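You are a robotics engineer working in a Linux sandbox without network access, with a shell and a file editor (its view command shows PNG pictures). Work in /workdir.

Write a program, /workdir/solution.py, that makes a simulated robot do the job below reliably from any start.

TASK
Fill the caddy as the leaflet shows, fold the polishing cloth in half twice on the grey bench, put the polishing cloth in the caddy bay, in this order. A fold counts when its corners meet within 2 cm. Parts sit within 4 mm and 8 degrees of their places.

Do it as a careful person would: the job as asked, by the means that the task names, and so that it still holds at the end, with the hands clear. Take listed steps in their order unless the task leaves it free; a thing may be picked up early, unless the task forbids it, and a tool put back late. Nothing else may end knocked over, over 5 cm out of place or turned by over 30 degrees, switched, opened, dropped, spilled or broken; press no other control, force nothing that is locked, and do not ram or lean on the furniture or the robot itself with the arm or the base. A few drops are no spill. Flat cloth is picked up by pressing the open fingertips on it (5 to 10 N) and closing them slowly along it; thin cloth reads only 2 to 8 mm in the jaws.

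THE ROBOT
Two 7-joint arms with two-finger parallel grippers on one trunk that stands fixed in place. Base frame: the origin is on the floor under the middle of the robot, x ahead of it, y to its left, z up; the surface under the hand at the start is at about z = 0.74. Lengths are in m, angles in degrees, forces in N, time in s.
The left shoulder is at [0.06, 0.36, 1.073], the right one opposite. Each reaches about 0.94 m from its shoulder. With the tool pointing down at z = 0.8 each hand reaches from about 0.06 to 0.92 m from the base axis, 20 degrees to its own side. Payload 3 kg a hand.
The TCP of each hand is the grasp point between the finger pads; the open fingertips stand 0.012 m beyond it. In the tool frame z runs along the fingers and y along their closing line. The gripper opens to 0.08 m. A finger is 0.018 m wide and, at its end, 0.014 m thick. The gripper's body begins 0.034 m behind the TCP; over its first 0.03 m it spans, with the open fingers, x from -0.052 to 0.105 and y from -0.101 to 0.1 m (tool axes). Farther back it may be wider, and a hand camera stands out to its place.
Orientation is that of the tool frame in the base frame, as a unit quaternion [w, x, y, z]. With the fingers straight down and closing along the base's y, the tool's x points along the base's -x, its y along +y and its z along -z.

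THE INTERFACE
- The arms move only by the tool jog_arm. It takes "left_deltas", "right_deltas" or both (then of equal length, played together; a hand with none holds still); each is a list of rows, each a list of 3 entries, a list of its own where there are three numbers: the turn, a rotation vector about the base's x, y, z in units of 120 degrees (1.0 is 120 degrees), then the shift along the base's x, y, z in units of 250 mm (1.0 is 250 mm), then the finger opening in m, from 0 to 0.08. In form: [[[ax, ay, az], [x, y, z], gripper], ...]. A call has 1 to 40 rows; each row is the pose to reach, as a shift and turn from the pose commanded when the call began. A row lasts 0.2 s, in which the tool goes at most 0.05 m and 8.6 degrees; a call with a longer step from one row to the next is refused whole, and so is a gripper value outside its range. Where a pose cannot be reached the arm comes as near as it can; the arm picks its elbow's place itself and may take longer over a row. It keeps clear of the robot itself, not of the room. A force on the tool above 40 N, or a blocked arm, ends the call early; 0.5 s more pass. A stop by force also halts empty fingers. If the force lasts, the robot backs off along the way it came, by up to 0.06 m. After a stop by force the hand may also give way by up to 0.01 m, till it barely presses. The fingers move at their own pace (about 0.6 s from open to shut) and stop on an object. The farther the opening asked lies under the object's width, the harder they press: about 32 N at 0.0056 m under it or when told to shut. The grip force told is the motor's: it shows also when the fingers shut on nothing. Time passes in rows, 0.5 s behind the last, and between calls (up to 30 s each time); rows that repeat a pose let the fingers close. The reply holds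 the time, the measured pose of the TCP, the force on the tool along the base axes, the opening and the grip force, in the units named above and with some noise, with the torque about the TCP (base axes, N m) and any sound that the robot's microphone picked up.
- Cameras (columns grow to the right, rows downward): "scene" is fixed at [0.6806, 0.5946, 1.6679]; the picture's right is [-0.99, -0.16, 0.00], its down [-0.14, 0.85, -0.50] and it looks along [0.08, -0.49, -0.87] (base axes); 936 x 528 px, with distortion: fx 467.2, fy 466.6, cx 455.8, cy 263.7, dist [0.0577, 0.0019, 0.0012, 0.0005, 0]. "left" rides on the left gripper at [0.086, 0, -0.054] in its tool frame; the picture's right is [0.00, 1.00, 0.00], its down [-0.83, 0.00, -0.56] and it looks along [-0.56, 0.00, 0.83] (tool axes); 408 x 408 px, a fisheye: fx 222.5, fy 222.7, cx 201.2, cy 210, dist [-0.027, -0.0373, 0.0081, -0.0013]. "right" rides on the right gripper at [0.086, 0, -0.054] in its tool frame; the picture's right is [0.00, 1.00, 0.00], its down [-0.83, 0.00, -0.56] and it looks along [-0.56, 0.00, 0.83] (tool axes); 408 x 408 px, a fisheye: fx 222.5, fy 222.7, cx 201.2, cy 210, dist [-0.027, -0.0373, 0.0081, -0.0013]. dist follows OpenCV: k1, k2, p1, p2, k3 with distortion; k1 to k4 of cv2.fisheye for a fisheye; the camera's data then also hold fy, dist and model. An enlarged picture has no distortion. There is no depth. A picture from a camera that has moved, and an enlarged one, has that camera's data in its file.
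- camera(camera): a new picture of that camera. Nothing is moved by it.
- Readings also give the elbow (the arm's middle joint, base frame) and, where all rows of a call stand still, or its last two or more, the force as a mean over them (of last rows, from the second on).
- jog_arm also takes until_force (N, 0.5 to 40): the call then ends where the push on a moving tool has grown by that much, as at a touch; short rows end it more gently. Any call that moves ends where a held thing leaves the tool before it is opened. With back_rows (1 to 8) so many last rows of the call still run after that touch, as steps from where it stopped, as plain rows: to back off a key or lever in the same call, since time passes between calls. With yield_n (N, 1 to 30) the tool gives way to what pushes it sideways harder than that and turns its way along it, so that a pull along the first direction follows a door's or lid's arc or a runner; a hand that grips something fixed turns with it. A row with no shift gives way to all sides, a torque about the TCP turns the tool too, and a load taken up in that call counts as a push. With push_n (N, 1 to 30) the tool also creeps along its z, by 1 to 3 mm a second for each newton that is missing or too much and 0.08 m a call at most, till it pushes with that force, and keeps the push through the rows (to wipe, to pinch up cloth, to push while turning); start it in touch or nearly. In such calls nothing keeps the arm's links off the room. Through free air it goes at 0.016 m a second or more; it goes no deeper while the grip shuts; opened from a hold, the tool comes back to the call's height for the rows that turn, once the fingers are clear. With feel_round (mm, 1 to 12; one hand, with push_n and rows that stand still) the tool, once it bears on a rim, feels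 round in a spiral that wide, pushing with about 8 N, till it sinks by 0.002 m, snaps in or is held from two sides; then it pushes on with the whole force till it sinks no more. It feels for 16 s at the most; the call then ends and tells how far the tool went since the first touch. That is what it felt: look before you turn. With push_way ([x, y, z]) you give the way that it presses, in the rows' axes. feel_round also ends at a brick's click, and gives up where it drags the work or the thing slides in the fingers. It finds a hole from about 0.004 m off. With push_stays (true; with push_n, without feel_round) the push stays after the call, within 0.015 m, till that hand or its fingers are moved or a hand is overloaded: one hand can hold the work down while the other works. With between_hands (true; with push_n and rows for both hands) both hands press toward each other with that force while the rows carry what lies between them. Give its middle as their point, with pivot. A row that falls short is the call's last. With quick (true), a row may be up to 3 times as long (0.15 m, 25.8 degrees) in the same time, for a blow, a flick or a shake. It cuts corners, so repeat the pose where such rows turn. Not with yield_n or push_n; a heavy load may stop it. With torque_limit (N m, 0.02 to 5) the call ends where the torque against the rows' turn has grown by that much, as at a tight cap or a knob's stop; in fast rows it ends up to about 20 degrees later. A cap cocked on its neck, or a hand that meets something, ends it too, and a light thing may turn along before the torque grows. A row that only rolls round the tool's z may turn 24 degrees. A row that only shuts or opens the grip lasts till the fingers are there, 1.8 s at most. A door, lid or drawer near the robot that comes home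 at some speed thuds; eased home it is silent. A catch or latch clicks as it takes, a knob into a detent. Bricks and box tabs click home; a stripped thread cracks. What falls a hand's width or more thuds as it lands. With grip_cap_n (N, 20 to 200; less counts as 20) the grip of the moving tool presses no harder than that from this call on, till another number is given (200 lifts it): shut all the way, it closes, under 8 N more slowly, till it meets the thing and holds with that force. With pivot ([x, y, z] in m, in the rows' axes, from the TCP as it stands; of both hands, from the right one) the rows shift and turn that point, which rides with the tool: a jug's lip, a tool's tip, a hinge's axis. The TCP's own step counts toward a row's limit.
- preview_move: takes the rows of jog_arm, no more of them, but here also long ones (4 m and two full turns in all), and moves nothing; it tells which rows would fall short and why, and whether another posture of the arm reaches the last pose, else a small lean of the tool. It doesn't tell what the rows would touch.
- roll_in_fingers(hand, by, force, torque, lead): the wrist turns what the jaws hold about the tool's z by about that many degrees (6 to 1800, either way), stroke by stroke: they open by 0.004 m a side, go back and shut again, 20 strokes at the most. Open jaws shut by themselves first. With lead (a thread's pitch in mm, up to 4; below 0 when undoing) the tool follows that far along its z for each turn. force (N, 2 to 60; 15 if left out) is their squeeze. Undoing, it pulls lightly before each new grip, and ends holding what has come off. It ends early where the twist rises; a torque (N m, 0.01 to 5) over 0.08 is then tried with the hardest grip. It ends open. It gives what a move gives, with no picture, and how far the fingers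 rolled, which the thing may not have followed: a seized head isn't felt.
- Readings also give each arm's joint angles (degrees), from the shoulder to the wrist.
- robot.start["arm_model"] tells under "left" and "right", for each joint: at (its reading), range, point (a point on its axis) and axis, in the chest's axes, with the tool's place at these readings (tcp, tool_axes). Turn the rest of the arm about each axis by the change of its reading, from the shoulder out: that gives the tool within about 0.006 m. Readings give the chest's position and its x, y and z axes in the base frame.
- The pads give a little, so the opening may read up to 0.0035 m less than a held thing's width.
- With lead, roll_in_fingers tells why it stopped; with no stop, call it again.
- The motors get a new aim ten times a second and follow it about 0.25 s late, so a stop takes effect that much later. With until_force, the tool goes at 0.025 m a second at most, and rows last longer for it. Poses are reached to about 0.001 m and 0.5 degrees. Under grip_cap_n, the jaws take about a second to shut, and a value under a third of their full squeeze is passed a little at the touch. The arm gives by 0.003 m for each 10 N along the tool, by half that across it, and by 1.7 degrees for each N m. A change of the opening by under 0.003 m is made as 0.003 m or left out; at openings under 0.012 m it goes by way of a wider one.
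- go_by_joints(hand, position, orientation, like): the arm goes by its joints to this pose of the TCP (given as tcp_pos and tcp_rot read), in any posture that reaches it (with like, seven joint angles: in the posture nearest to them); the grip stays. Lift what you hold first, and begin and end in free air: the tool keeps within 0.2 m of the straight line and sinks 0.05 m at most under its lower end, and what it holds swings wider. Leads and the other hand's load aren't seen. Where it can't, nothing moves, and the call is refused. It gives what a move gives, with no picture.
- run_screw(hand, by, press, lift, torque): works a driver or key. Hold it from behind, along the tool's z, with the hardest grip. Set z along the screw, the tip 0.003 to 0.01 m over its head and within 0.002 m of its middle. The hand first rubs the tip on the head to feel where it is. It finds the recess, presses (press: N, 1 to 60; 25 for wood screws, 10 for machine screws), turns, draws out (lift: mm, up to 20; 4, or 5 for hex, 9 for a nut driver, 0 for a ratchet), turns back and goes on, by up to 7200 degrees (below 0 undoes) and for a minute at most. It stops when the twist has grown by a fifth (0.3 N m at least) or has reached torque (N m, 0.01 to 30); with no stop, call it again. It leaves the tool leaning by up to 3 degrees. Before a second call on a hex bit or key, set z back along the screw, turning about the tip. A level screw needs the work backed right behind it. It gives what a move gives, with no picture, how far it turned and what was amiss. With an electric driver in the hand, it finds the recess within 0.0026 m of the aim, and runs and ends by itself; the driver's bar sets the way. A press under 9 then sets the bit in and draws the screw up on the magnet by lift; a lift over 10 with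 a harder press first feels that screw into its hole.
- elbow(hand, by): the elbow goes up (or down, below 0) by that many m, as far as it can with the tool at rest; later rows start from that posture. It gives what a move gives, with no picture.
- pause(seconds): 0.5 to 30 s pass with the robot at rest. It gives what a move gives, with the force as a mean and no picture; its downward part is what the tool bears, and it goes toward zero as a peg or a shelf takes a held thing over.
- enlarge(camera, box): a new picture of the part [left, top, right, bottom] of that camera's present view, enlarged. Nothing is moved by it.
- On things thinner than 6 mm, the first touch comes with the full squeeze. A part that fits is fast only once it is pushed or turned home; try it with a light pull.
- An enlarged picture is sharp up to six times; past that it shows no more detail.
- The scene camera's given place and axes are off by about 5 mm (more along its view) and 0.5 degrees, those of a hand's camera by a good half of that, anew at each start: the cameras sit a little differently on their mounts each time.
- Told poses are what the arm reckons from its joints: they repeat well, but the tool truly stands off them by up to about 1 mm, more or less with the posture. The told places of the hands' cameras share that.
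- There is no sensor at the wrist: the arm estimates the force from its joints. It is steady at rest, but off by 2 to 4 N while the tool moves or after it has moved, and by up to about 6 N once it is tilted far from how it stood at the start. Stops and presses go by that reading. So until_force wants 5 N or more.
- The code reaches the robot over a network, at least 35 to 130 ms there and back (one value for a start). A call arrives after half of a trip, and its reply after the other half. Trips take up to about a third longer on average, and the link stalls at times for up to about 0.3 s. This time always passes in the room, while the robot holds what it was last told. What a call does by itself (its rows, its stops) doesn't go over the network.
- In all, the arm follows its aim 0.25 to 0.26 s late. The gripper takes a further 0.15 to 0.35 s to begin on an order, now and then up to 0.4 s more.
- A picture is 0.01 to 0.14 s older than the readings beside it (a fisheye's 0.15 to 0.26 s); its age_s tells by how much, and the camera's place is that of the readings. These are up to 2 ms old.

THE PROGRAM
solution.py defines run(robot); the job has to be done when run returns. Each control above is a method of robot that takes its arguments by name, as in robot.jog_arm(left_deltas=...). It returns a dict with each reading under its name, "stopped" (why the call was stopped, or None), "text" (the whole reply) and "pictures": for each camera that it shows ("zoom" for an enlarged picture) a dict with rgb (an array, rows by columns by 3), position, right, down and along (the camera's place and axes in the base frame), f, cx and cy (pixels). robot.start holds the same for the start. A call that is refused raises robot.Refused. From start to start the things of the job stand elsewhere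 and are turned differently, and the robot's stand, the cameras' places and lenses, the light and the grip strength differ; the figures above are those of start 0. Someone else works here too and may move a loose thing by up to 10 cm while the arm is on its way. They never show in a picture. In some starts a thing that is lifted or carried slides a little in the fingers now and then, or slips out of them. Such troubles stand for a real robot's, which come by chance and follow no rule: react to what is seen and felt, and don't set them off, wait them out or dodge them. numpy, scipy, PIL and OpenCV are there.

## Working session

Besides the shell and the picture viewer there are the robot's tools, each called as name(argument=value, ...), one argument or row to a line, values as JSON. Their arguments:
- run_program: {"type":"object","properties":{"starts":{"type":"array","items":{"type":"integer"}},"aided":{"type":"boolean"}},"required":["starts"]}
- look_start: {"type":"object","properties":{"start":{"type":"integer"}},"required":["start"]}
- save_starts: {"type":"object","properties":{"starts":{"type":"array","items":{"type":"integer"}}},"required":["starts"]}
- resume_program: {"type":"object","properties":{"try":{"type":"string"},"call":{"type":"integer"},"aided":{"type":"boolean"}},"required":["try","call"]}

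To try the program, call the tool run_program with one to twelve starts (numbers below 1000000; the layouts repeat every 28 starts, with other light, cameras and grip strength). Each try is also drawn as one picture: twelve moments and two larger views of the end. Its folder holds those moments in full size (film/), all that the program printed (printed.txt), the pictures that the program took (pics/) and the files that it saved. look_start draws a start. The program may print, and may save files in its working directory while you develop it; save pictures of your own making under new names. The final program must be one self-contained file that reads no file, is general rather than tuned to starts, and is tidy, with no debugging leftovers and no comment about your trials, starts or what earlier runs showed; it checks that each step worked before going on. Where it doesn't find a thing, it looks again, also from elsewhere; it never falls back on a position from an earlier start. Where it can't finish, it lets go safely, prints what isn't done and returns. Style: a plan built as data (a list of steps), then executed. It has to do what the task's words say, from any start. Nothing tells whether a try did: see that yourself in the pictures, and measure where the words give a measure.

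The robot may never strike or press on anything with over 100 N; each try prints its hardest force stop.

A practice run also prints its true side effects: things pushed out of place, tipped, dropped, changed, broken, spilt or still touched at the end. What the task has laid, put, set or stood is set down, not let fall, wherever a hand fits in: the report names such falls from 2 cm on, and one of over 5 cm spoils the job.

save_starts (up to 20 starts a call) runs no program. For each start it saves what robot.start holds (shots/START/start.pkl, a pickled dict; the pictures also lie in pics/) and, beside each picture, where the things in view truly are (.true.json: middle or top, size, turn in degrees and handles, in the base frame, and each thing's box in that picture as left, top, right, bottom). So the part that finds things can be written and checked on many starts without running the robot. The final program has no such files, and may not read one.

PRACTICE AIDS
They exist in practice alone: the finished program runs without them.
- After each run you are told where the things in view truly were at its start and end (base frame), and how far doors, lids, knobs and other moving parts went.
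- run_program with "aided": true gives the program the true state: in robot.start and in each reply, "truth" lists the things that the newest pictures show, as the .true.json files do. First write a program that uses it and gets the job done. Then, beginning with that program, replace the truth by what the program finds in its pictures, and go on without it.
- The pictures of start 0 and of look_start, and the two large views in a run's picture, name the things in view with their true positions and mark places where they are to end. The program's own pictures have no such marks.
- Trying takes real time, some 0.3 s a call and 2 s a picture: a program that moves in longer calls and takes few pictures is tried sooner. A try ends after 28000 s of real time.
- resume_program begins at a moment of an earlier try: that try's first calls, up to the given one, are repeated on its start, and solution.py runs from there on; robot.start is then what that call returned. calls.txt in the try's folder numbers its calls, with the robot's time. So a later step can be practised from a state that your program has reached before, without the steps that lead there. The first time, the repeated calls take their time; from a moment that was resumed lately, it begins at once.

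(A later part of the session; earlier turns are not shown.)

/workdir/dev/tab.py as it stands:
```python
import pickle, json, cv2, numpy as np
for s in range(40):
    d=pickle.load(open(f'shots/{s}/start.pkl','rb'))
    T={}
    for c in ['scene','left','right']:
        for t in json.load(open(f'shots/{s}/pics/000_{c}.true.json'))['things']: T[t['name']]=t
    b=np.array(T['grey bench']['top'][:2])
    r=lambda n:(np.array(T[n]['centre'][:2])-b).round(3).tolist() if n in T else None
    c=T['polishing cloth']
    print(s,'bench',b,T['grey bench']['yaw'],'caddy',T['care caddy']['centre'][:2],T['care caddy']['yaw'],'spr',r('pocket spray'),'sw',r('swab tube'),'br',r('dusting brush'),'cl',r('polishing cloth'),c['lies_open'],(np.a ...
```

```bash
cd /workdir; cat dev/dbg.py dev/t2.py dev/t3.py dev/util.py dev/last.sh dev/tile.py
```

```text
# ======== debugging overlay
import time as _time, pickle as _pickle, traceback as _tb
_LOG=open("log.txt","w"); _print=print
def print(*a,**k):
    _print(*a,file=_LOG,flush=True)
    if not str(a[0] if a else "").startswith(" "): _print(*a)
class Spy:
    def __init__(s, robot): s._r=robot; s.start=robot.start; s.Refused=robot.Refused; s.truth={t["name"]:t for t in robot.start.get("truth") or []}; s.n=0; s.t0=_time.time(); s.quiet=False
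    def __getattr__(s, name):
        f=getattr(s._r,name)
        def call(**k):
            r=f(**k); s.n+=1
            new={t["name"]:t for t in r.get("truth") or []}; s.fresh=new or getattr(s,"fresh",{}); s.truth.update(new)
            if name=="jog_arm":
                hs=[h for h in HANDS if h+"_deltas" in k]; o={a:b for a,b in k.items() if "deltas" not in a}
                print(f"  #{s.n} t={r['t']} real={_time.time()-s.t0:.0f} n={len(k[hs[0]+'_deltas'])}",o or ""," | ".join(f"{h[0]} {r[h+'_tcp_pos']} F{r[h+'_force']} w{r[h+'_grip_width']} ey{r[h+'_elbow'][1]:.2f}" for h in hs),(r["stopped"] or "")[:110],*[l[:160] for l in r["text"].split("\n") if not l.startswith(("t:","left_","right_","chest","stopped","left joints","right joints"))])
            else: print(f"  #{s.n} {name}",k if name!="preview_move" else r["text"][:200])
            return r
        return call
def _show(x):
    if isinstance(x,np.ndarray): return str(x.round(4).tolist()) if x.size<20 else f"<{x.shape}>"
    if isinstance(x,(Sighting,Caddy)): return str({k:_show(v) for k,v in vars(x).items()})
    if isinstance(x,Part): return x.name
    if isinstance(x,(tuple,list)): return "("+", ".join(map(_show,x))+")"
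    if isinstance(x,float): return f"{x:.4f}"
    return repr(x) if isinstance(x,(int,str,bool,type(None))) else type(x).__name__
def _log(name):
    f=globals()[name]
    def g(*a,**k):
        r=f(*a,**k); extra=""
        part=next((x for x in a if isinstance(x,Part)),None); T=SPY.truth
        if name=="find_part" and r is None: return r
        if name in("find_part","find_foot") and part.name in T: t=T[part.name]; extra=f"TRUE {t['centre']} tilt {t['tilt']} z {t['foot_top_z']}"
        if name=="find_caddy" and "care caddy" in T: extra=f"TRUE {T['care caddy']['centre']} {T['care caddy']['yaw']}"
        print("   >",name,part.name if part else "",_show(a[2]) if name in("find_foot","find_socket") else "","->",_show(r),extra); return r
    globals()[name]=g
for _n in ("find_front","fit_mount","find_caddy","find_socket","find_part","find_foot"): _log(_n)
def spy(robot):
    global SPY
    SPY=Spy(robot); return SPY
def run(robot):
    rig=Rig(spy(robot)); bench=Bench(rig); filler=Filler(rig,bench)
    bench.measure()
    for part in PARTS:
        for attempt in range(4):
            try: filler.seat(part); break
            except Setback as e:
                print("SETBACK",e)
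                for h in HANDS:
                    rig.look(h); rig.grip(h,0.07); bench.park(h)
            except Unfinished as e: print("UNFINISHED",e); break
    bench.park(*HANDS); rig.robot.camera(camera="scene")
def chain(model, q):
    pts=np.array(model["point"],float); ax=np.array(model["axis"],float); R=np.eye(3); t=np.zeros(3); out=[]
    for p,a,d in zip(pts,ax,np.radians(np.array(q)-model["at"])):
        out.append(R@p+t); M=Rotation.from_rotvec(unit(a)*d).as_matrix(); t=R@(p-M@p)+t; R=R@M
    return np.array(out), R@model["tcp"]+t, R@np.array(model["tool_axes"]).T
def swivel(rig,h):
    r=rig.reading; pts,_,_=chain(rig.robot.start["arm_model"][h],r[h+"_joint angles"])
    n=unit(pts[5]-pts[0]); side=unit(np.cross([0,0,1],n)); up=np.cross(n,side); e=pts[3]-pts[0]
    return round(float(np.degrees(np.arctan2(e@side,e@up))),1)
def swing(rig,h,deg):
    model=rig.robot.start["arm_model"][h]; q0=np.array(rig.reading[h+"_joint angles"]); pts,p,R=chain(model,q0)
    n=unit(pts[5]-pts[0]); e=pts[0]+Rotation.from_rotvec(-n*np.radians(deg-swivel(rig,h))).apply(pts[3]-pts[0])
    def f(q):
        a,b,c=chain(model,q); return np.r_[b-p,0.2*(c-R).ravel(),a[3]-e,1e-5*(q-q0)]
    lo,hi=np.array(model["range"]).T
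    q=least_squares(f,np.clip(q0,lo+1,hi-1),bounds=(lo,hi)).x; t0=rig.reading["t"]
    rig.reading=rig.robot.go_by_joints(hand=h,position=rig.reading[h+"_tcp_pos"],orientation=rig.reading[h+"_tcp_rot"],like=q.tolist())
    rig.aim[h]=rig.measured(h)
    print(" SWING",deg,q.round(),"->",rig.reading[h+"_joint angles"],swivel(rig,h),rig.reading["t"]-t0, rig.reading[h+"_tcp_pos"])
def run(robot):
    rig=Rig(spy(robot)); h="right"
    def go(p,yaw,pitch=0,n=3):
        a=rig.aim[h]; b=Pose.pitched(p,yaw,pitch)
        for k in range(n):
            s=rig.travel({h:a.toward(b,(k+1)/n)})
            print(" EL",rig.aim[h].p.round(2),round(rig.aim[h].yaw),rig.reading[h+"_joint angles"],"ey",rig.reading[h+"_elbow"][1],"sw",swivel(rig,h),s or "")
    rig.move({"left":Pose([0.5,0.4,1.0])})
    for bias in (0,20,35):
        go([0.5,-0.33,1.0],0)
        if bias: swing(rig,h,bias)
        go([0.66,-0.18,0.986],-45,14); go([0.73,-0.21,0.88],12); go([0.61,0,0.88],33,10); go([0.5,-0.33,1.0],0); go([0.42,-0.22,0.88],20); go([0.36,0,0.88],50); go([0.55,-0.28,0.88],10); go([0.55,-0.2,0.88],90); go([0.55,-0.2,0.88],0)
import json,cv2,numpy as np,sys,glob,pickle
sys.path.insert(0,'/workdir/dev')
from lib import project
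def load(f):
    f=f[:-4] if f.endswith('.png') else f
    d=json.load(open(f+'.json'))
    d={k:(np.array(v) if isinstance(v,list) else v) for k,v in d.items()}
    d['rgb']=cv2.imread(f+'.png')[:,:,::-1].copy(); return d
def ortho(pic,c,half,z,res=0.001,yaw=0):
    n=int(2*half/res); g=(np.arange(n)-(n-1)/2)*res
    U,V=np.meshgrid(g,g); a=np.radians(yaw)
    X=c[0]+U*np.cos(a)+V*np.sin(a); Y=c[1]+U*np.sin(a)-V*np.cos(a)
    uv=project(pic,np.stack([X,Y,np.full_like(X,z)],-1)).astype(np.float32)
    return cv2.remap(pic['rgb'],uv[...,0],uv[...,1],cv2.INTER_CUBIC)
#!/bin/bash
# last.sh n cols width [run]
R=${4:-$(ls -d /workdir/runs/* | tail -1)}
python3 /workdir/dev/tile.py /workdir/out/a.png $2 $3 $(ls $R/pics/*.png | grep -v "/000_" | tail -$1); echo $R; tail -1 $R/calls.txt
import sys,cv2,numpy as np
# tile.py out cols width files...
out,cols,w=sys.argv[1],int(sys.argv[2]),int(sys.argv[3])
ims=[]
for f in sys.argv[4:]:
    im=cv2.imread(f); h=int(im.shape[0]*w/im.shape[1]); im=cv2.resize(im,(w,h),interpolation=cv2.INTER_AREA if w<im.shape[1] else cv2.INTER_CUBIC)
    cv2.putText(im,f.split('/')[-1][:-4],(4,16),0,0.55,(0,255,255),1); ims.append(im)
rows=[]
for i in range(0,len(ims),cols):
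    r=ims[i:i+cols]; H=max(a.shape[0] for a in r)
    r=[np.pad(a,((0,H-a.shape[0]),(0,0),(0,0))) for a in r]+[np.zeros((H,w,3),np.uint8)]*(cols-len(r))
    rows.append(np.hstack(r))
cv2.imwrite(out,np.vstack(rows))
```

```bash
cd /workdir; cat dev/lib.py; for e in 16 18 20 27 30 31 32 34; do echo "#### e$e"; cat dev/e$e.py; done
```

```text
import time, pickle
import cv2
import numpy as np
from scipy.spatial.transform import Rotation as Rot

Z0 = 0.74
DOWN = np.diag([-1.0, 1.0, -1.0])
SHOULDER = {"left": np.array([0.06, 0.36, 1.073]), "right": np.array([0.06, -0.36, 1.073])}
def unit(v):
    v = np.asarray(v, float); return v / max(np.linalg.norm(v), 1e-9)
def heading(a): return np.array([np.cos(np.radians(a)), np.sin(np.radians(a))])
def angle_of(v): return np.degrees(np.arctan2(v[1], v[0]))
def wrap(a): return (a + 180) % 360 - 180
def at(xy, z): return np.array([xy[0], xy[1], z], float)

class Pose:
    def __init__(s, p, yaw=0.0, lean=(0, 0), grip=0.08):
        s.p = np.array(p, float); s.yaw = float(yaw); s.lean = np.array(lean, float); s.grip = float(grip)
    def but(s, **k):
        d = dict(p=s.p, yaw=s.yaw, lean=s.lean, grip=s.grip); d.update(k); return Pose(**d)
    def shifted(s, d): return s.but(p=s.p + np.asarray(d, float))
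    def up(s, dz): return s.shifted([0, 0, dz])
    @property
    def R(s):
        return (Rot.from_rotvec([s.lean[1], -s.lean[0], 0], degrees=True) * Rot.from_euler("z", s.yaw, degrees=True)).as_matrix() @ DOWN
    def toward(s, o, t):
        return Pose(s.p + (o.p - s.p) * t, s.yaw + (o.yaw - s.yaw) * t, s.lean + (o.lean - s.lean) * t, o.grip)
    def __repr__(s): return f"Pose({s.p.round(4).tolist()}, {s.yaw:.1f}, {s.lean.round(1).tolist()}, {s.grip:.3f})"

def pose_from(p, quat, yaw_near, grip):
    R = Rot.from_quat(np.roll(quat, -1)).as_matrix()
    z = R[:, 2]
    lean = unit(z[:2]) * np.degrees(np.arccos(np.clip(-z[2], -1, 1)))
    M = Rot.from_rotvec([lean[1], -lean[0], 0], degrees=True).as_matrix().T @ R @ DOWN.T
    yaw = np.degrees(np.arctan2(M[1, 0], M[0, 0]))
    return Pose(p, yaw_near + wrap(yaw - yaw_near), lean, grip)

def stretch(hand, pose):
    z = pose.R[:, 2]; w = pose.p - 0.207 * z; d = SHOULDER[hand] - w
    return np.linalg.norm(d - 0.088 * unit(d - z * (d @ z)))

class Rig:
    def __init__(s, robot):
        s.robot = robot; s.last = robot.start; s.pose = {}; s.verbose = True
        for h in SHOULDER:
            az = angle_of(np.array(s.last[h + "_tcp_pos"]) - SHOULDER[h]); q7 = s.last[h + "_joint angles"][6]
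            s.pose[h] = pose_from(s.last[h + "_tcp_pos"], s.last[h + "_tcp_rot"], az + (q7 if h == "left" else -q7), 0.08 if s.last[h + "_grip_width"] > 0.075 else 0.0 if s.last[h+"_gripper_force"]>3 else s.last[h+"_grip_width"])
    def measured(s, h):
        return pose_from(s.last[h + "_tcp_pos"], s.last[h + "_tcp_rot"], s.pose[h].yaw, s.pose[h].grip)
    def play(s, rows, **kw):
        n = len(next(iter(rows.values()))); i = 0
        while i < n:
            j = i + 1
            while j < min(n, i + 40) and all(abs(r[j].yaw - s.pose[h].yaw) < 150 for h, r in rows.items()): j += 1
            args = {}
            for h, r in rows.items():
                b = s.pose[h]
                args[h + "_deltas"] = [[(Rot.from_matrix(q.R @ b.R.T).as_rotvec(degrees=True) / 120).tolist(), ((q.p - b.p) / 0.25).tolist(), float(q.grip)] for q in r[i:j]]
            t0=time.time()
            s.last = s.robot.jog_arm(**args, **kw)
            off = False
            if s.last.get('truth'): s.truth = s.last['truth']
            for h, r in rows.items():
                s.pose[h] = r[j - 1]
                m = s.measured(h)
                if s.last["stopped"] or "push_n" in kw or np.linalg.norm(m.p - s.pose[h].p) > 0.005:
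                    if not s.last["stopped"] and "push_n" not in kw: print("   OFF", h, (m.p - s.pose[h].p).round(4))
                    s.pose[h] = m; off = True
            if s.verbose:
                extra = [l for l in s.last["text"].split("\n") if not l.startswith(("t:", "left_", "right_", "chest", "left joints", "right joints", "stopped"))]
                print(f"  t={s.last['t']} real {time.time()-t0:.1f} rows {j-i}", kw or "", " | ".join(f"{h[0]} {s.last[h+'_tcp_pos']} F{s.last[h+'_force']} w{s.last[h+'_grip_width']} g{s.last[h+'_gripper_force']}" for h in rows), (s.last["stopped"] or "")[:200], extra or "")
            if s.last["stopped"]: return False
            i = j
        return True
    def move(s, step=0.04, turn=8.0, **kw):
        paths = {h: kw.pop(h) for h in SHOULDER if h in kw}
        paths = {h: p if isinstance(p, list) else [p] for h, p in paths.items()}
        rows = {h: [] for h in paths}; cur = {h: s.pose[h] for h in paths}
        for k in range(max(map(len, paths.values()))):
            goal = {h: p[min(k, len(p) - 1)] for h, p in paths.items()}
            n = max(1, *[int(np.ceil(max(np.linalg.norm(goal[h].p - cur[h].p) / step, (abs(goal[h].yaw - cur[h].yaw) + np.linalg.norm(goal[h].lean - cur[h].lean)) / turn) - 1e-6)) for h in paths])
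            for h in paths: rows[h] += [cur[h].toward(goal[h], (i + 1) / n) for i in range(n)]
            cur = goal
        return s.play(rows, **kw)
    def look(s, cam):
        r = s.robot.camera(camera=cam); s.truth = r.get("truth"); return r["pictures"][cam]
    def zoom(s, cam, box):
        r = s.robot.enlarge(camera=cam, box=[int(b) for b in box]); s.truth = r.get("truth"); return r["pictures"]["zoom"]
    def thing(s, name):
        return next((t for t in (s.truth or []) if t["name"] == name), None)

def project(pic, P):
    d = np.asarray(P, float) - pic["position"]
    x, y, z = d @ pic["right"], d @ pic["down"], d @ pic["along"]
    if pic.get("model") == "fisheye":
        r = np.maximum(np.hypot(x, y), 1e-9); th = np.arctan2(r, z); k = pic["dist"]
        th = np.minimum(th, 1.3); t2 = th * th
        g = th * (1 + t2 * (k[0] + t2 * (k[1] + t2 * (k[2] + t2 * k[3])))) / r
        u, v = x * g, y * g
    else:
        z = np.maximum(z, 1e-3); u, v = x / z, y / z
        if "dist" in pic:
            k1, k2, p1, p2, k3 = pic["dist"]; r2 = u * u + v * v; g = 1 + r2 * (k1 + r2 * (k2 + r2 * k3))
            u, v = u * g + 2 * p1 * u * v + p2 * (r2 + 2 * u * u), v * g + p1 * (r2 + 2 * v * v) + 2 * p2 * u * v
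    return np.stack([pic["f"] * u + pic["cx"], pic.get("fy", pic["f"]) * v + pic["cy"]], -1)

def zoom_on(rig, centre, half):
    pic = rig.robot.start["pictures"]["scene"] if "scene" in rig.robot.start.get("pictures", {}) else None
    if pic is None:
        if not hasattr(rig, "scene"): rig.scene = rig.look("scene")
        pic = rig.scene
    c = np.array(centre); h = np.array(half) * np.ones(3)
    uv = project(pic, [c + h * [a, b, d] for a in (-1, 1) for b in (-1, 1) for d in (-1, 1)])
    lo, hi = np.maximum(uv.min(0), 0), np.minimum(uv.max(0), [936, 528])
    return rig.zoom("scene", [*lo, *hi])

def show_cloth(rig, tag=""):
    c = rig.thing("polishing cloth")
    if c is None: print(tag, "no cloth truth"); return None
    oc = np.array(c["own_corners"])
    print(tag, "CLOTH", (oc*1000).round().astype(int).tolist(), "top", c["top_z"], "open", c["lies_open"], "sides", (1000*np.linalg.norm(oc - np.roll(oc, -1, 0), axis=1)).round(), "diag", (1000*np.linalg.norm(oc[:2]-oc[2:],axis=1)).round())
    return oc

def pinch(rig, hand, xy, yaw, lean=(0, 0), opening=0.035, force=7, approach=True):
    g = Pose(at(xy, Z0 + 0.012), yaw, lean, opening)
    if approach: rig.move(**{hand: [g.up(0.07), g.up(0.012)]})
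    rig.play({hand: [rig.pose[hand]] * 6}, push_n=force)
    p = rig.pose[hand]
    n = int(np.ceil(opening / 0.005))
    rig.play({hand: [p.but(grip=opening * (1 - (i + 1) / n)) for i in range(n)] + [p.but(grip=0)] * 4}, push_n=force)

def pinch2(rig, poses, force=7):
    rig.move(**{h: [g.up(0.05), g.up(0.006)] for h, g in poses.items()})
    rig.play({h: [rig.pose[h]] * 5 for h in poses}, push_n=force)
    rig.play({h: [rig.pose[h].but(grip=0)] * 2 for h in poses}, push_n=force, grip_cap_n=60)
def close_up(rig, hands=("left","right")):
    for h in hands: rig.zoom(h,[120,170,280,330])
def gaps(oc):
    d=lambda i,j: (1000*(oc[i]-oc[j])).round().astype(int).tolist()
    print("   c0-c3",d(0,3),"c1-c2",d(1,2),"c0-c1",d(0,1),"c3-c2",d(3,2))
def pair(a,b,fa,grip=0.0,lean=0.0):
    return dict(left=Pose(a,fa-90,heading(fa)*lean,grip),right=Pose(b,fa+90,heading(fa)*lean,grip))
def carry(rig,pts,w,y,**k):
    P=[pair([p[0],y+w/2,p[1]],[p[0],y-w/2,p[1]],0,0.0,p[2] if len(p)>2 else 0) for p in pts]
    return rig.move(left=[p["left"] for p in P],right=[p["right"] for p in P],**k)
def truth(rig,tag=""):
    oc=show_cloth(rig,tag); return oc
def park(rig):
    rig.move(right=[rig.pose["right"].up(0.06),Pose([0.42,-0.42,0.95],45)],left=[rig.pose["left"].up(0.06),Pose([0.42,0.42,0.97],-45)])
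def top_view(rig,x,y,hand="right"):
    rig.move(**{hand:Pose([x-0.02,y,0.93],0,(-30,0))}); rig.zoom(hand,[50,50,360,360]); return show_cloth(rig)
def pinch3(rig, poses, force=7, rate=0.008):
    rig.move(**{h: [g.up(0.05), g.up(0.004)] for h, g in poses.items()})
    rig.play({h: [rig.pose[h]] * 5 for h in poses}, push_n=force, grip_cap_n=200)
    o=max(g.grip for g in poses.values()); n=int(np.ceil(o/rate))
    rig.play({h: [rig.pose[h].but(grip=g.grip*(1-(i+1)/n)) for i in range(n)]+[rig.pose[h].but(grip=0)]*3 for h,g in poses.items()}, push_n=force)
def park(rig):
    rig.move(right=[rig.pose["right"].up(0.06),Pose([0.42,-0.42,0.95],45)],left=[rig.pose["left"].up(0.06),Pose([0.35,0.3,1.0],-45)])
def spread(oc):
    print("   WORST", round(1000*max(np.linalg.norm(oc[i]-oc[j]) for i in range(4) for j in range(4))))
def preview(rig,**paths):
    args={}
    for h,r in paths.items():
        b=rig.pose[h]; args[h+"_deltas"]=[[(Rot.from_matrix(q.R @ b.R.T).as_rotvec(degrees=True) / 120).tolist(), ((q.p - b.p) / 0.25).tolist(), float(q.grip)] for q in r]
    try: return rig.robot.preview_move(**args)["text"]
    except Exception as e: return repr(e)
def duo(x,y,z,w,splay,lean=0,grip=0.0):
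    return dict(left=Pose([x,y+w/2,z],-90,(lean,-splay),grip),right=Pose([x,y-w/2,z],90,(lean,splay),grip))
def pinch4(rig, poses, force=7, rate=0.008):
    rig.move(**{h: [g.up(0.004)] for h, g in poses.items()},step=0.02)
    rig.play({h: [rig.pose[h]] * 5 for h in poses}, push_n=force)
    o=max(g.grip for g in poses.values()); n=int(np.ceil(o/rate))
    rig.play({h: [rig.pose[h].but(grip=g.grip*(1-(i+1)/n)) for i in range(n)] for h,g in poses.items()}, push_n=force)
    rig.play({h: [rig.pose[h].up(0.002).but(grip=0)]*3 for h in poses})
def pinch5(rig, poses, force=7, n=8):
    rig.move(**{h: [g.up(0.004)] for h, g in poses.items()},step=0.02)
    rig.play({h: [rig.pose[h]] * 5 for h in poses}, push_n=force)
    rig.play({h: [rig.pose[h].shifted(rig.pose[h].R[:,0]*0.0004*(i%2)).but(grip=g.grip*(1-(i+1)/n)) for i in range(n)] for h,g in poses.items()}, push_n=force)
    close_up(rig,poses)
    rig.play({h: [rig.pose[h].up(0.003).but(grip=0)]*3 for h in poses})
def scoop(rig, hand, front, y, a, yaw=-90, g0=0.056, draw=0.008):
    G=Pose([0,y,0],yaw,(a,0),g0); d=G.R[:,2]
    G=G.but(p=np.array([front-0.008,y,Z0+0.007])-0.012*d)
    rig.move(**{hand:[G.up(0.07).shifted([-0.012,0,0]),G.shifted([-0.012,0,0]).shifted(d*draw),G.shifted(d*draw)]},step=0.03)
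    rig.move(**{hand:G.shifted(d*draw).but(grip=0.03)})
    rig.move(**{hand:G.but(grip=0.024)})
    rig.move(**{hand:G.but(grip=0.0)},grip_cap_n=40)
#### e16

def run(robot):
    rig = Rig(robot); rig.truth = robot.start["truth"]; front=0.338; y=-0.05
    oc=truth(rig)
    a,b=oc[0,:2],oc[1,:2]; e=unit(a-b); f=np.array([e[1],-e[0]]); fa=angle_of(f)
    P=pair(at(a-e*0.018+f*0.033,Z0+0.014),at(b+e*0.018+f*0.033,Z0+0.014),fa,0.042); w=np.linalg.norm(a-b)-0.036
    pinch2(rig,P); close_up(rig); truth(rig)
    if min(rig.last[h+"_grip_width"] for h in SHOULDER)<0.001: return
    rig.move(**{h:p.but(grip=0).up(0.04) for h,p in P.items()},step=0.02)
    carry(rig,[(front+0.2,1.0),(front+0.36,1.05)],w,y,step=0.03); close_up(rig); truth(rig)
    carry(rig,[(front+0.20,0.86),(front+0.09,0.785)],w,y,step=0.025); close_up(rig); truth(rig)
    carry(rig,[(front+0.10,0.758)],w,y,step=0.01)
    rig.play({h:[rig.pose[h]]*3 for h in SHOULDER},push_n=4); close_up(rig); truth(rig)
    rig.play({h:[rig.pose[h].shifted([-0.005*k,0,0]).but(grip=min(0.05,0.01*k)) for k in range(1,9)] for h in SHOULDER},push_n=4); close_up(rig); truth(rig)
    park(rig); top_view(rig,front+0.17,y)
#### e18

def run(robot):
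    rig = Rig(robot); rig.truth = robot.start["truth"]; front=0.338; y=-0.05
    w=np.linalg.norm(rig.pose["left"].p-rig.pose["right"].p); print(w, rig.pose)
    carry(rig,[(front-0.03,0.90),(front-0.03,0.785)],w,y,step=0.03); gaps(truth(rig))
    carry(rig,[(front+0.0,0.77),(front+0.07,0.765)],w,y,step=0.02); close_up(rig,["left"]); gaps(truth(rig))
    carry(rig,[(front+0.16,0.765)],w,y,step=0.02); close_up(rig,["left"]); gaps(truth(rig))
    carry(rig,[(front+0.19,0.772,-25)],w,y,step=0.02); close_up(rig); gaps(truth(rig))
    rig.move(**{h:rig.pose[h].but(grip=0.012) for h in SHOULDER}); close_up(rig,["left"]); gaps(truth(rig))
    rig.move(**{h:rig.pose[h].shifted([0.025,0,0.008]) for h in SHOULDER},step=0.01); close_up(rig); gaps(truth(rig))
    park(rig); oc=top_view(rig,front+0.10,y); gaps(oc); rig.move(right=Pose([0.42,-0.42,0.95],45)); zoom_on(rig,[front+0.11,y,0.74],[0.1,0.17,0.01])
#### e20

def run(robot):
    rig = Rig(robot); rig.truth = robot.start["truth"]; front=0.338; y=-0.05
    oc=truth(rig)
    m=oc[:,:2].mean(0); e=unit(oc[0,:2]+oc[3,:2]-oc[1,:2]-oc[2,:2]); f=np.array([e[1],-e[0]]); fa=angle_of(f)
    L=Pose(at(m+f*0.07,Z0+0.018),fa,grip=0.08)
    rig.move(left=[L.up(0.05),L]); rig.play({"left":[L]*4},push_n=5)
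    z=rig.pose["left"].p[2]
    rig.move(left=Pose([front+0.18,y,z],-90,grip=0.08),turn=6,push_n=5); gaps(truth(rig))
    rig.move(left=[rig.pose["left"].up(0.05),Pose([front+0.16,y,0.93],0,(-30,0))]); rig.zoom("left",[50,50,360,360]); gaps(truth(rig))
    rig.move(**duo(front+0.18,y,0.85,0.22,0,grip=0.05))
    for w in (0.105,0.115):
        for sp in (0,5,10,15,20):
            D=duo(front+0.18,y,0.76,w,sp,grip=0.05); print(w,sp,preview(rig,left=[D["left"]],right=[D["right"]]).replace("\n"," ")[:300])
#### e27

def run(robot):
    rig = Rig(robot); rig.truth = robot.start["truth"]; front=0.338
    oc=truth(rig); y=-0.051
    rig.move(left=[rig.pose["left"].up(0.08)])
    scoop(rig,"left",front,y,35); close_up(rig,["left"]); gaps(truth(rig))
    def P(x,h,l): return Pose([front+x,y,Z0+h],-90,(l,0),0)
    rig.move(left=[P(0.01,0.06,35),P(0.07,0.115,15),P(0.12,0.135,-5)],step=0.02); rig.look("left"); gaps(truth(rig))
    rig.move(left=[P(0.17,0.11,-25),P(0.22,0.06,-35)],step=0.02); rig.look("left"); gaps(truth(rig))
    rig.move(left=[P(0.247,0.028,-25)],step=0.015); rig.look("left"); gaps(truth(rig))
    rig.move(left=rig.pose["left"].but(grip=0.016)); close_up(rig,["left"]); gaps(truth(rig))
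    rig.move(left=[rig.pose["left"].shifted([0.015,0,0.02]),rig.pose["left"].shifted([0.02,0,0.05])],step=0.01); rig.look("left"); gaps(truth(rig))
    oc=top_view(rig,front+0.17,y,"left"); gaps(oc); spread(oc)
#### e30

def run(robot):
    rig = Rig(robot); rig.truth = robot.start["truth"]; front=0.338
    oc=truth(rig); y=-0.051
    L=Pose([0.55,y,Z0+0.022],-180,grip=0.08)
    rig.move(left=[L.up(0.05),L]); rig.play({"left":[L]*4},push_n=5)
    z=rig.pose["left"].p[2]
    rig.move(left=[Pose([0.47,y,z],0),Pose([front-0.028+0.059,y,z],0)],step=0.02,turn=8,push_n=5); gaps(truth(rig))
    rig.move(left=[rig.pose["left"].up(0.08)]); rig.look("left")
    y-=0.01
    scoop(rig,"left",front,y,35); close_up(rig,["left"]); gaps(truth(rig))
    def P(x,h,l): return Pose([front+x,y,Z0+h],-90,(l,0),0)
    rig.move(left=[P(0.0,0.08,25),P(0.05,0.18,0)],step=0.025); rig.look("left"); gaps(truth(rig))
    bay=np.array([0.509,0.359]); t=-heading(-89)
    def Q(s,h,l): return Pose(at(bay+t*s+[0.01,0],Z0+h),1,-t*l,0)
    rig.move(left=[Q(-0.16,0.18,0),Q(-0.075,0.18,0),Q(-0.075,0.15,0)],step=0.025); rig.look("left"); gaps(truth(rig))
    rig.move(left=[Q(-0.04,0.11,15),Q(0.02,0.06,25)],step=0.02); rig.look("left"); gaps(truth(rig))
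    rig.move(left=[Q(0.05,0.032,25)],step=0.015); rig.look("left"); gaps(truth(rig))
    rig.move(left=rig.pose["left"].but(grip=0.02)); close_up(rig,["left"]); gaps(truth(rig))
    rig.move(left=[rig.pose["left"].shifted(at(t*0.012,0.025)),rig.pose["left"].shifted(at(t*0.015,0.06))],step=0.01); rig.look("left"); gaps(truth(rig))
    oc=top_view(rig,bay[0]-0.05,bay[1],"left"); gaps(oc); spread(oc)
#### e31

def run(robot):
    rig = Rig(robot); rig.truth = robot.start["truth"]; front=0.338
    off=0.034; y=-0.051-off
    scoop(rig,"left",front,y,35); close_up(rig,["left"]); gaps(truth(rig))
    def P(x,h,l): return Pose([front+x,y,Z0+h],-90,(l,0),0)
    rig.move(left=[P(0.0,0.08,25),P(0.05,0.185,0)],step=0.025); gaps(truth(rig))
    bay=np.array([0.509,0.359]); t=-heading(1)
    def Q(s,h,l): return Pose(at(bay+t*s+[0,-off],Z0+h),-89,-t*l,0)
    rig.move(left=[Q(-0.06,0.185,0),Q(-0.065,0.155,0)],step=0.025); rig.look("left"); gaps(truth(rig))
    rig.move(left=[Q(-0.04,0.115,15),Q(0.025,0.06,20)],step=0.02); rig.look("left"); gaps(truth(rig))
    rig.move(left=[Q(0.06,0.04,20),Q(0.055,0.028,20)],step=0.015); rig.look("left"); gaps(truth(rig))
    rig.move(left=rig.pose["left"].but(grip=0.02)); close_up(rig,["left"]); gaps(truth(rig))
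    rig.move(left=[rig.pose["left"].shifted(at(t*0.012,0.025)),rig.pose["left"].shifted(at(t*0.015,0.06))],step=0.01); rig.look("left"); gaps(truth(rig))
    oc=top_view(rig,bay[0]-0.05,bay[1],"left"); gaps(oc); spread(oc)
#### e32

def run(robot):
    rig = Rig(robot); rig.truth = robot.start["truth"]; front=0.338
    oc=truth(rig); y=-0.051
    for x in (0.478,0.468):
        L=Pose([x,y,Z0+0.02],0,grip=0.08)
        rig.move(left=[L.up(0.05),L],step=0.02); rig.play({"left":[L]*6},push_n=10); gaps(truth(rig))
        rig.move(left=[rig.pose["left"].up(0.06)]); gaps(truth(rig))
        rig.move(left=Pose([0.5,0.08,0.83],-90)); rig.zoom("left",[100,40,300,240]); gaps(truth(rig))
#### e34

def run(robot):
    rig = Rig(robot); rig.truth = robot.start["truth"]; front=0.338
    c=np.array([0.645,0.063]); e=heading(-105); f=heading(165)
    rig.move(left=Pose([0.55,0.2,0.9],-100),right=Pose([0.40,-0.17,0.92],40,(-8,-8)))
    G=Pose(at(c+e*0.02+f*0.014,Z0+0.014),-105,grip=0.04)
    pinch2(rig,dict(left=G)); close_up(rig,["left"]); truth(rig)
    G=G.but(grip=0)
    for p in ([0.63,0.06,0.83],[0.62,0.10,0.88],[0.62,0.13,0.90],[0.62,0.15,0.92],[0.62,0.18,0.94]):
        rig.move(left=G.but(p=p),step=0.025); rig.zoom("right",[80,40,320,280]); truth(rig)
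```

View /workdir/start0/pics/000_scene.png

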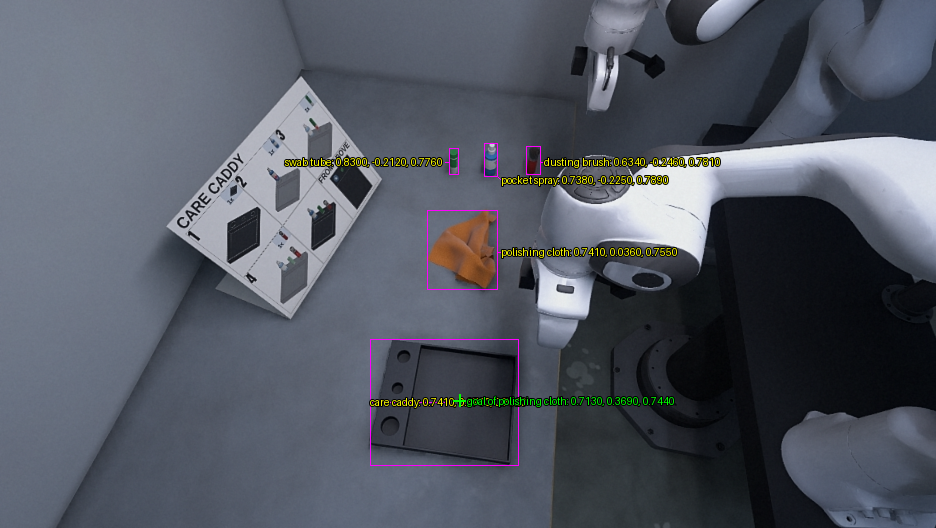

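```bash
cd /workdir; python3 dev/tab.py; cat shots/17/pics/000_scene.true.json | head -120; ls runs
```

```text
0 bench [0.938 0.125] -90.0 caddy [0.741, 0.37] -88.0 spr [-0.2, -0.35] sw [-0.108, -0.337] br [-0.304, -0.371] cl [-0.197, -0.089] 0.25  None 
1 bench [0.888 0.075] -90.0 caddy [0.838, 0.248] 18.0 spr [-0.2, -0.35] sw [-0.091, -0.345] br [-0.295, -0.321] cl [-0.197, -0.089] 0.25  None 
2 bench [0.738 0.125] -90.0 caddy [0.683, 0.342] 178.0 spr [-0.2, -0.35] sw [-0.123, -0.324] br [-0.304, -0.378] cl [-0.197, -0.089] 0.25  None 
3 bench [0.738 0.075] -90.0 caddy [0.667, 0.325] 168.0 spr [-0.2, -0.35] sw [-0.11, -0.325] br [-0.293, -0.349] cl [-0.197, -0.089] 0.25  None 
4 bench [0.838 0.075] -90.0 caddy [0.783, 0.377] 89.0 spr [-0.2, -0.35] sw [-0.099, -0.332] br [-0.315, -0.352] cl [-0.197, -0.089] 0.25  None 
5 bench [0.888 0.025] -90.0 caddy [0.688, 0.304] -90.0 spr [-0.2, -0.35] sw [-0.089, -0.338] br [-0.298, -0.345] cl [-0.197, -0.089] 0.25  None 
6 bench [0.838 0.125] -90.0 caddy [0.758, 0.331] 2.0 spr [-0.2, -0.35] sw [-0.109, -0.324] br [-0.295, -0.339] cl [-0.197, -0.089] 0.25  None 
7 bench [0.738 0.125] -90.0 caddy [0.541, 0.385] -89.0 spr [-0.2, -0.35] sw [-0.086, -0.334] br [-0.316, -0.339] cl [-0.197, -0.089] 0.25  None 
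8 bench [0.838 0.125] -90.0 caddy [0.638, 0.395] -90.0 spr [-0.2, -0.35] sw [-0.086, -0.337] br [-0.31, -0.336] cl [-0.197, -0.089] 0.25  None 
9 bench [0.888 0.075] -90.0 caddy [0.688, 0.345] -90.0 spr [-0.2, -0.35] sw [-0.129, -0.33] br [-0.31, -0.352] cl [-0.197, -0.089] 0.25  None 
10 bench [0.838 0.075] -90.0 caddy [0.641, 0.306] -91.0 spr [-0.2, -0.35] sw [-0.113, -0.33] br [-0.297, -0.374] cl [-0.197, -0.089] 0.25  None 
11 bench [0.838 0.125] -90.0 caddy [0.638, 0.395] -90.0 spr [-0.2, -0.35] sw [-0.112, -0.328] br [-0.293, -0.326] cl [-0.197, -0.089] 0.25  None 
12 bench [0.788 0.125] -90.0 caddy [0.586, 0.401] -89.0 spr [-0.2, -0.35] sw [-0.104, -0.341] br [-0.309, -0.343] cl [-0.197, -0.089] 0.25  [0.201, -0.007] 
13 bench [0.838 0.075] -90.0 caddy [0.762, 0.316] -174.0 spr [-0.2, -0.35] sw [-0.112, -0.338] br [-0.314, -0.332] cl [-0.197, -0.089] 0.25  None 
14 bench [0.738 0.125] -90.0 caddy [0.676, 0.477] 87.0 spr [-0.2, -0.35] sw [-0.106, -0.326] br [-0.287, -0.335] cl [-0.197, -0.089] 0.25  [0.212, 0.037] 
15 bench [0.938 0.125] -90.0 caddy [0.854, 0.251] -9.0 spr [-0.2, -0.35] sw [-0.108, -0.351] br [-0.311, -0.341] cl [-0.199, -0.086] 0.28 [[-0.17, -0.02], [-0.23, -0.07], [-0.25, -0.2], [-0.08, -0.05]] None 
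16 bench [0.838 0.075] -90.0 caddy [0.636, 0.345] -90.0 spr [-0.2, -0.35] sw [-0.121, -0.334] br [-0.306, -0.362] cl [-0.197, -0.089] 0.25  None 
17 bench [0.738 0.125] -90.0 caddy [0.539, 0.36] -89.0 spr [-0.2, -0.35] sw [-0.108, -0.327] br [-0.296, -0.331] cl [-0.197, -0.089] 0.25  None 
18 bench [0.888 0.125] -90.0 caddy [0.691, 0.423] -89.0 spr [-0.2, -0.35] sw [-0.092, -0.331] br [-0.285, -0.351] cl [-0.197, -0.089] 0.25  None 
19 bench [0.788 0.075] -90.0 caddy [0.718, 0.419] 163.0 spr [-0.2, -0.35] sw [-0.105, -0.331] br [-0.292, -0.345] cl [-0.197, -0.089] 0.25  [0.202, 0.021] 
20 bench [0.838 0.125] -90.0 caddy [0.639, 0.388] -90.0 spr [-0.2, -0.35] sw [-0.117, -0.329] br [-0.305, -0.355] cl [-0.197, -0.089] 0.25  None 
21 bench [0.788 0.075] -90.0 caddy [0.584, 0.366] -90.0 spr [-0.2, -0.35] sw [-0.086, -0.349] br [-0.319, -0.331] cl [-0.197, -0.089] 0.25  None 
22 bench [0.688 0.075] -90.0 caddy [0.601, 0.253] 5.0 spr [-0.2, -0.35] sw [-0.11, -0.35] br [-0.288, -0.321] cl [-0.197, -0.089] 0.25  [0.205, 0.08] 
23 bench [0.888 0.125] -90.0 caddy [0.688, 0.395] -90.0 spr [-0.2, -0.35] sw [-0.113, -0.333] br [-0.286, -0.372] cl [-0.197, -0.089] 0.25  None 
24 bench [0.888 0.125] -90.0 caddy [0.688, 0.395] -90.0 spr [-0.2, -0.35] sw [-0.119, -0.333] br [-0.292, -0.359] cl [-0.197, -0.089] 0.25  None 
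25 bench [0.838 0.125] -90.0 caddy [0.636, 0.357] -90.0 spr [-0.2, -0.35] sw [-0.107, -0.332] br [-0.295, -0.345] cl [-0.197, -0.089] 0.25  None 
26 bench [0.838 0.075] -90.0 caddy [0.638, 0.345] -90.0 spr [-0.2, -0.35] sw [-0.108, -0.34] br [-0.299, -0.347] cl [-0.197, -0.089] 0.25  None 
27 bench [0.788 0.075] -90.0 caddy [0.588, 0.345] -90.0 spr [-0.2, -0.35] sw [-0.098, -0.335] br [-0.307, -0.34] cl [-0.197, -0.089] 0.25  None 
28 bench [0.938 0.125] -90.0 caddy [0.741, 0.37] -88.0 spr [-0.2, -0.35] sw [-0.108, -0.337] br [-0.304, -0.371] cl [-0.197, -0.089] 0.25  None 
29 bench [0.888 0.075] -90.0 caddy [0.838, 0.248] 18.0 spr [-0.2, -0.35] sw [-0.091, -0.345] br [-0.295, -0.321] cl [-0.197, -0.089] 0.25  None 
30 bench [0.738 0.125] -90.0 caddy [0.683, 0.342] 178.0 spr [-0.2, -0.35] sw [-0.123, -0.324] br [-0.304, -0.378] cl [-0.197, -0.089] 0.25  [0.208, 0.038] 
31 bench [0.738 0.075] -90.0 caddy [0.667, 0.325] 168.0 spr [-0.2, -0.35] sw [-0.11, -0.325] br [-0.294, -0.349] cl [-0.197, -0.089] 0.25  [0.214, -0.094] 
32 bench [0.838 0.075] -90.0 caddy [0.784, 0.377] 89.0 spr [-0.2, -0.35] sw [-0.099, -0.332] br [-0.316, -0.352] cl [-0.197, -0.089] 0.25  None 
33 bench [0.888 0.025] -90.0 caddy [0.688, 0.303] -90.0 spr [-0.2, -0.35] sw [-0.089, -0.338] br [-0.298, -0.346] cl [-0.197, -0.089] 0.25  None 
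34 bench [0.838 0.125] -90.0 caddy [0.758, 0.331] 2.0 spr [-0.2, -0.35] sw [-0.109, -0.324] br [-0.295, -0.339] cl [-0.197, -0.089] 0.25  None 
35 bench [0.738 0.125] -90.0 caddy [0.541, 0.385] -89.0 spr [-0.2, -0.35] sw [-0.086, -0.334] br [-0.316, -0.339] cl [-0.197, -0.089] 0.25  [0.207, 0.022] 
36 bench [0.838 0.125] -90.0 caddy [0.638, 0.395] -90.0 spr [-0.2, -0.35] sw [-0.086, -0.337] br [-0.31, -0.337] cl [-0.197, -0.089] 0.25  None 
37 bench [0.888 0.075] -90.0 caddy [0.688, 0.345] -90.0 spr [-0.2, -0.35] sw [-0.129, -0.33] br [-0.31, -0.352] cl [-0.197, -0.089] 0.25  None 
38 bench [0.838 0.075] -90.0 caddy [0.641, 0.306] -90.0 spr [-0.2, -0.35] sw [-0.113, -0.329] br [-0.297, -0.374] cl [-0.197, -0.089] 0.25  [0.201, -0.042] 
39 bench [0.838 0.125] -90.0 caddy [0.638, 0.395] -90.0 spr [-0.2, -0.35] sw [-0.112, -0.328] br [-0.293, -0.325] cl [-0.197, -0.089] 0.25  None 
{"time_s": 0.0, "things": [{"name": "care caddy", "centre": [0.539, 0.36, 0.752], "size": [0.2, 0.256, 0.024], "yaw": -89.0, "tilt": 0, "foot_top_z": [0.74, 0.764], "box": [277, 317, 491, 477]}, {"name": "pocket spray", "centre": [0.538, -0.225, 0.789], "size": [0.032, 0.032, 0.098], "yaw": -90.0, "tilt": 0, "foot_top_z": [0.74, 0.838], "box": [480, 146, 496, 189]}, {"name": "swab tube", "centre": [0.63, -0.202, 0.776], "size": [0.021, 0.021, 0.072], "yaw": -96.0, "tilt": 0, "foot_top_z": [0.74, 0.812], "box": [441, 155, 451, 187]}, {"name": "dusting brush", "centre": [0.442, -0.206, 0.781], "size": [0.027, 0.027, 0.083], "yaw": -87.0, "tilt": 0, "foot_top_z": [0.74, 0.823], "box": [522, 163, 536, 200]}, {"name": "polishing cloth", "centre": [0.541, 0.036, 0.755], "corners": [[0.499, -0.083, 0.741], [0.539, -0.094, 0.741], [0.645, 0.063, 0.741], [0.503, 0.122, 0.753]], "top_z": 0.792, "own_corners":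 [[0.573, 0.102, 0.746], [0.51, 0.059, 0.741], [0.499, -0.083, 0.741], [0.645, 0.063, 0.741]], "lies_open": 0.25, "box": [398, 212, 489, 285]}, {"name": "grey bench", "top": [0.738, 0.125, 0.74], "size": [1.29, 0.8], "yaw": -90.0}, {"name": "caddy bay", "top": [0.511, 0.359, 0.744], "size": [0.192, 0.192], "yaw": -89.0}]}002_start1
004_start18
005_start18
006_start17
007_start17
008_start17
009_start17
010_start17
011_start17
012_start17
013_start17
014_start17
015_start17
016_start17
017_start17
018_start17
019_start17
020_start17
021_start17
022_start17
023_start17
024_start17
025_start17
026_start17
027_start17
028_start17
029_start17
030_start17
031_start17
032_start17
033_start17
034_start17
035_start17
036_start17
037_start17
038_start17
039_start17
040_start17
041_start17
042_start0
042_start15
042_start22
042_start7
043_start0
043_start15
043_start22
043_start7
044_start0
044_start15
044_start22
044_start7
045_start5
```

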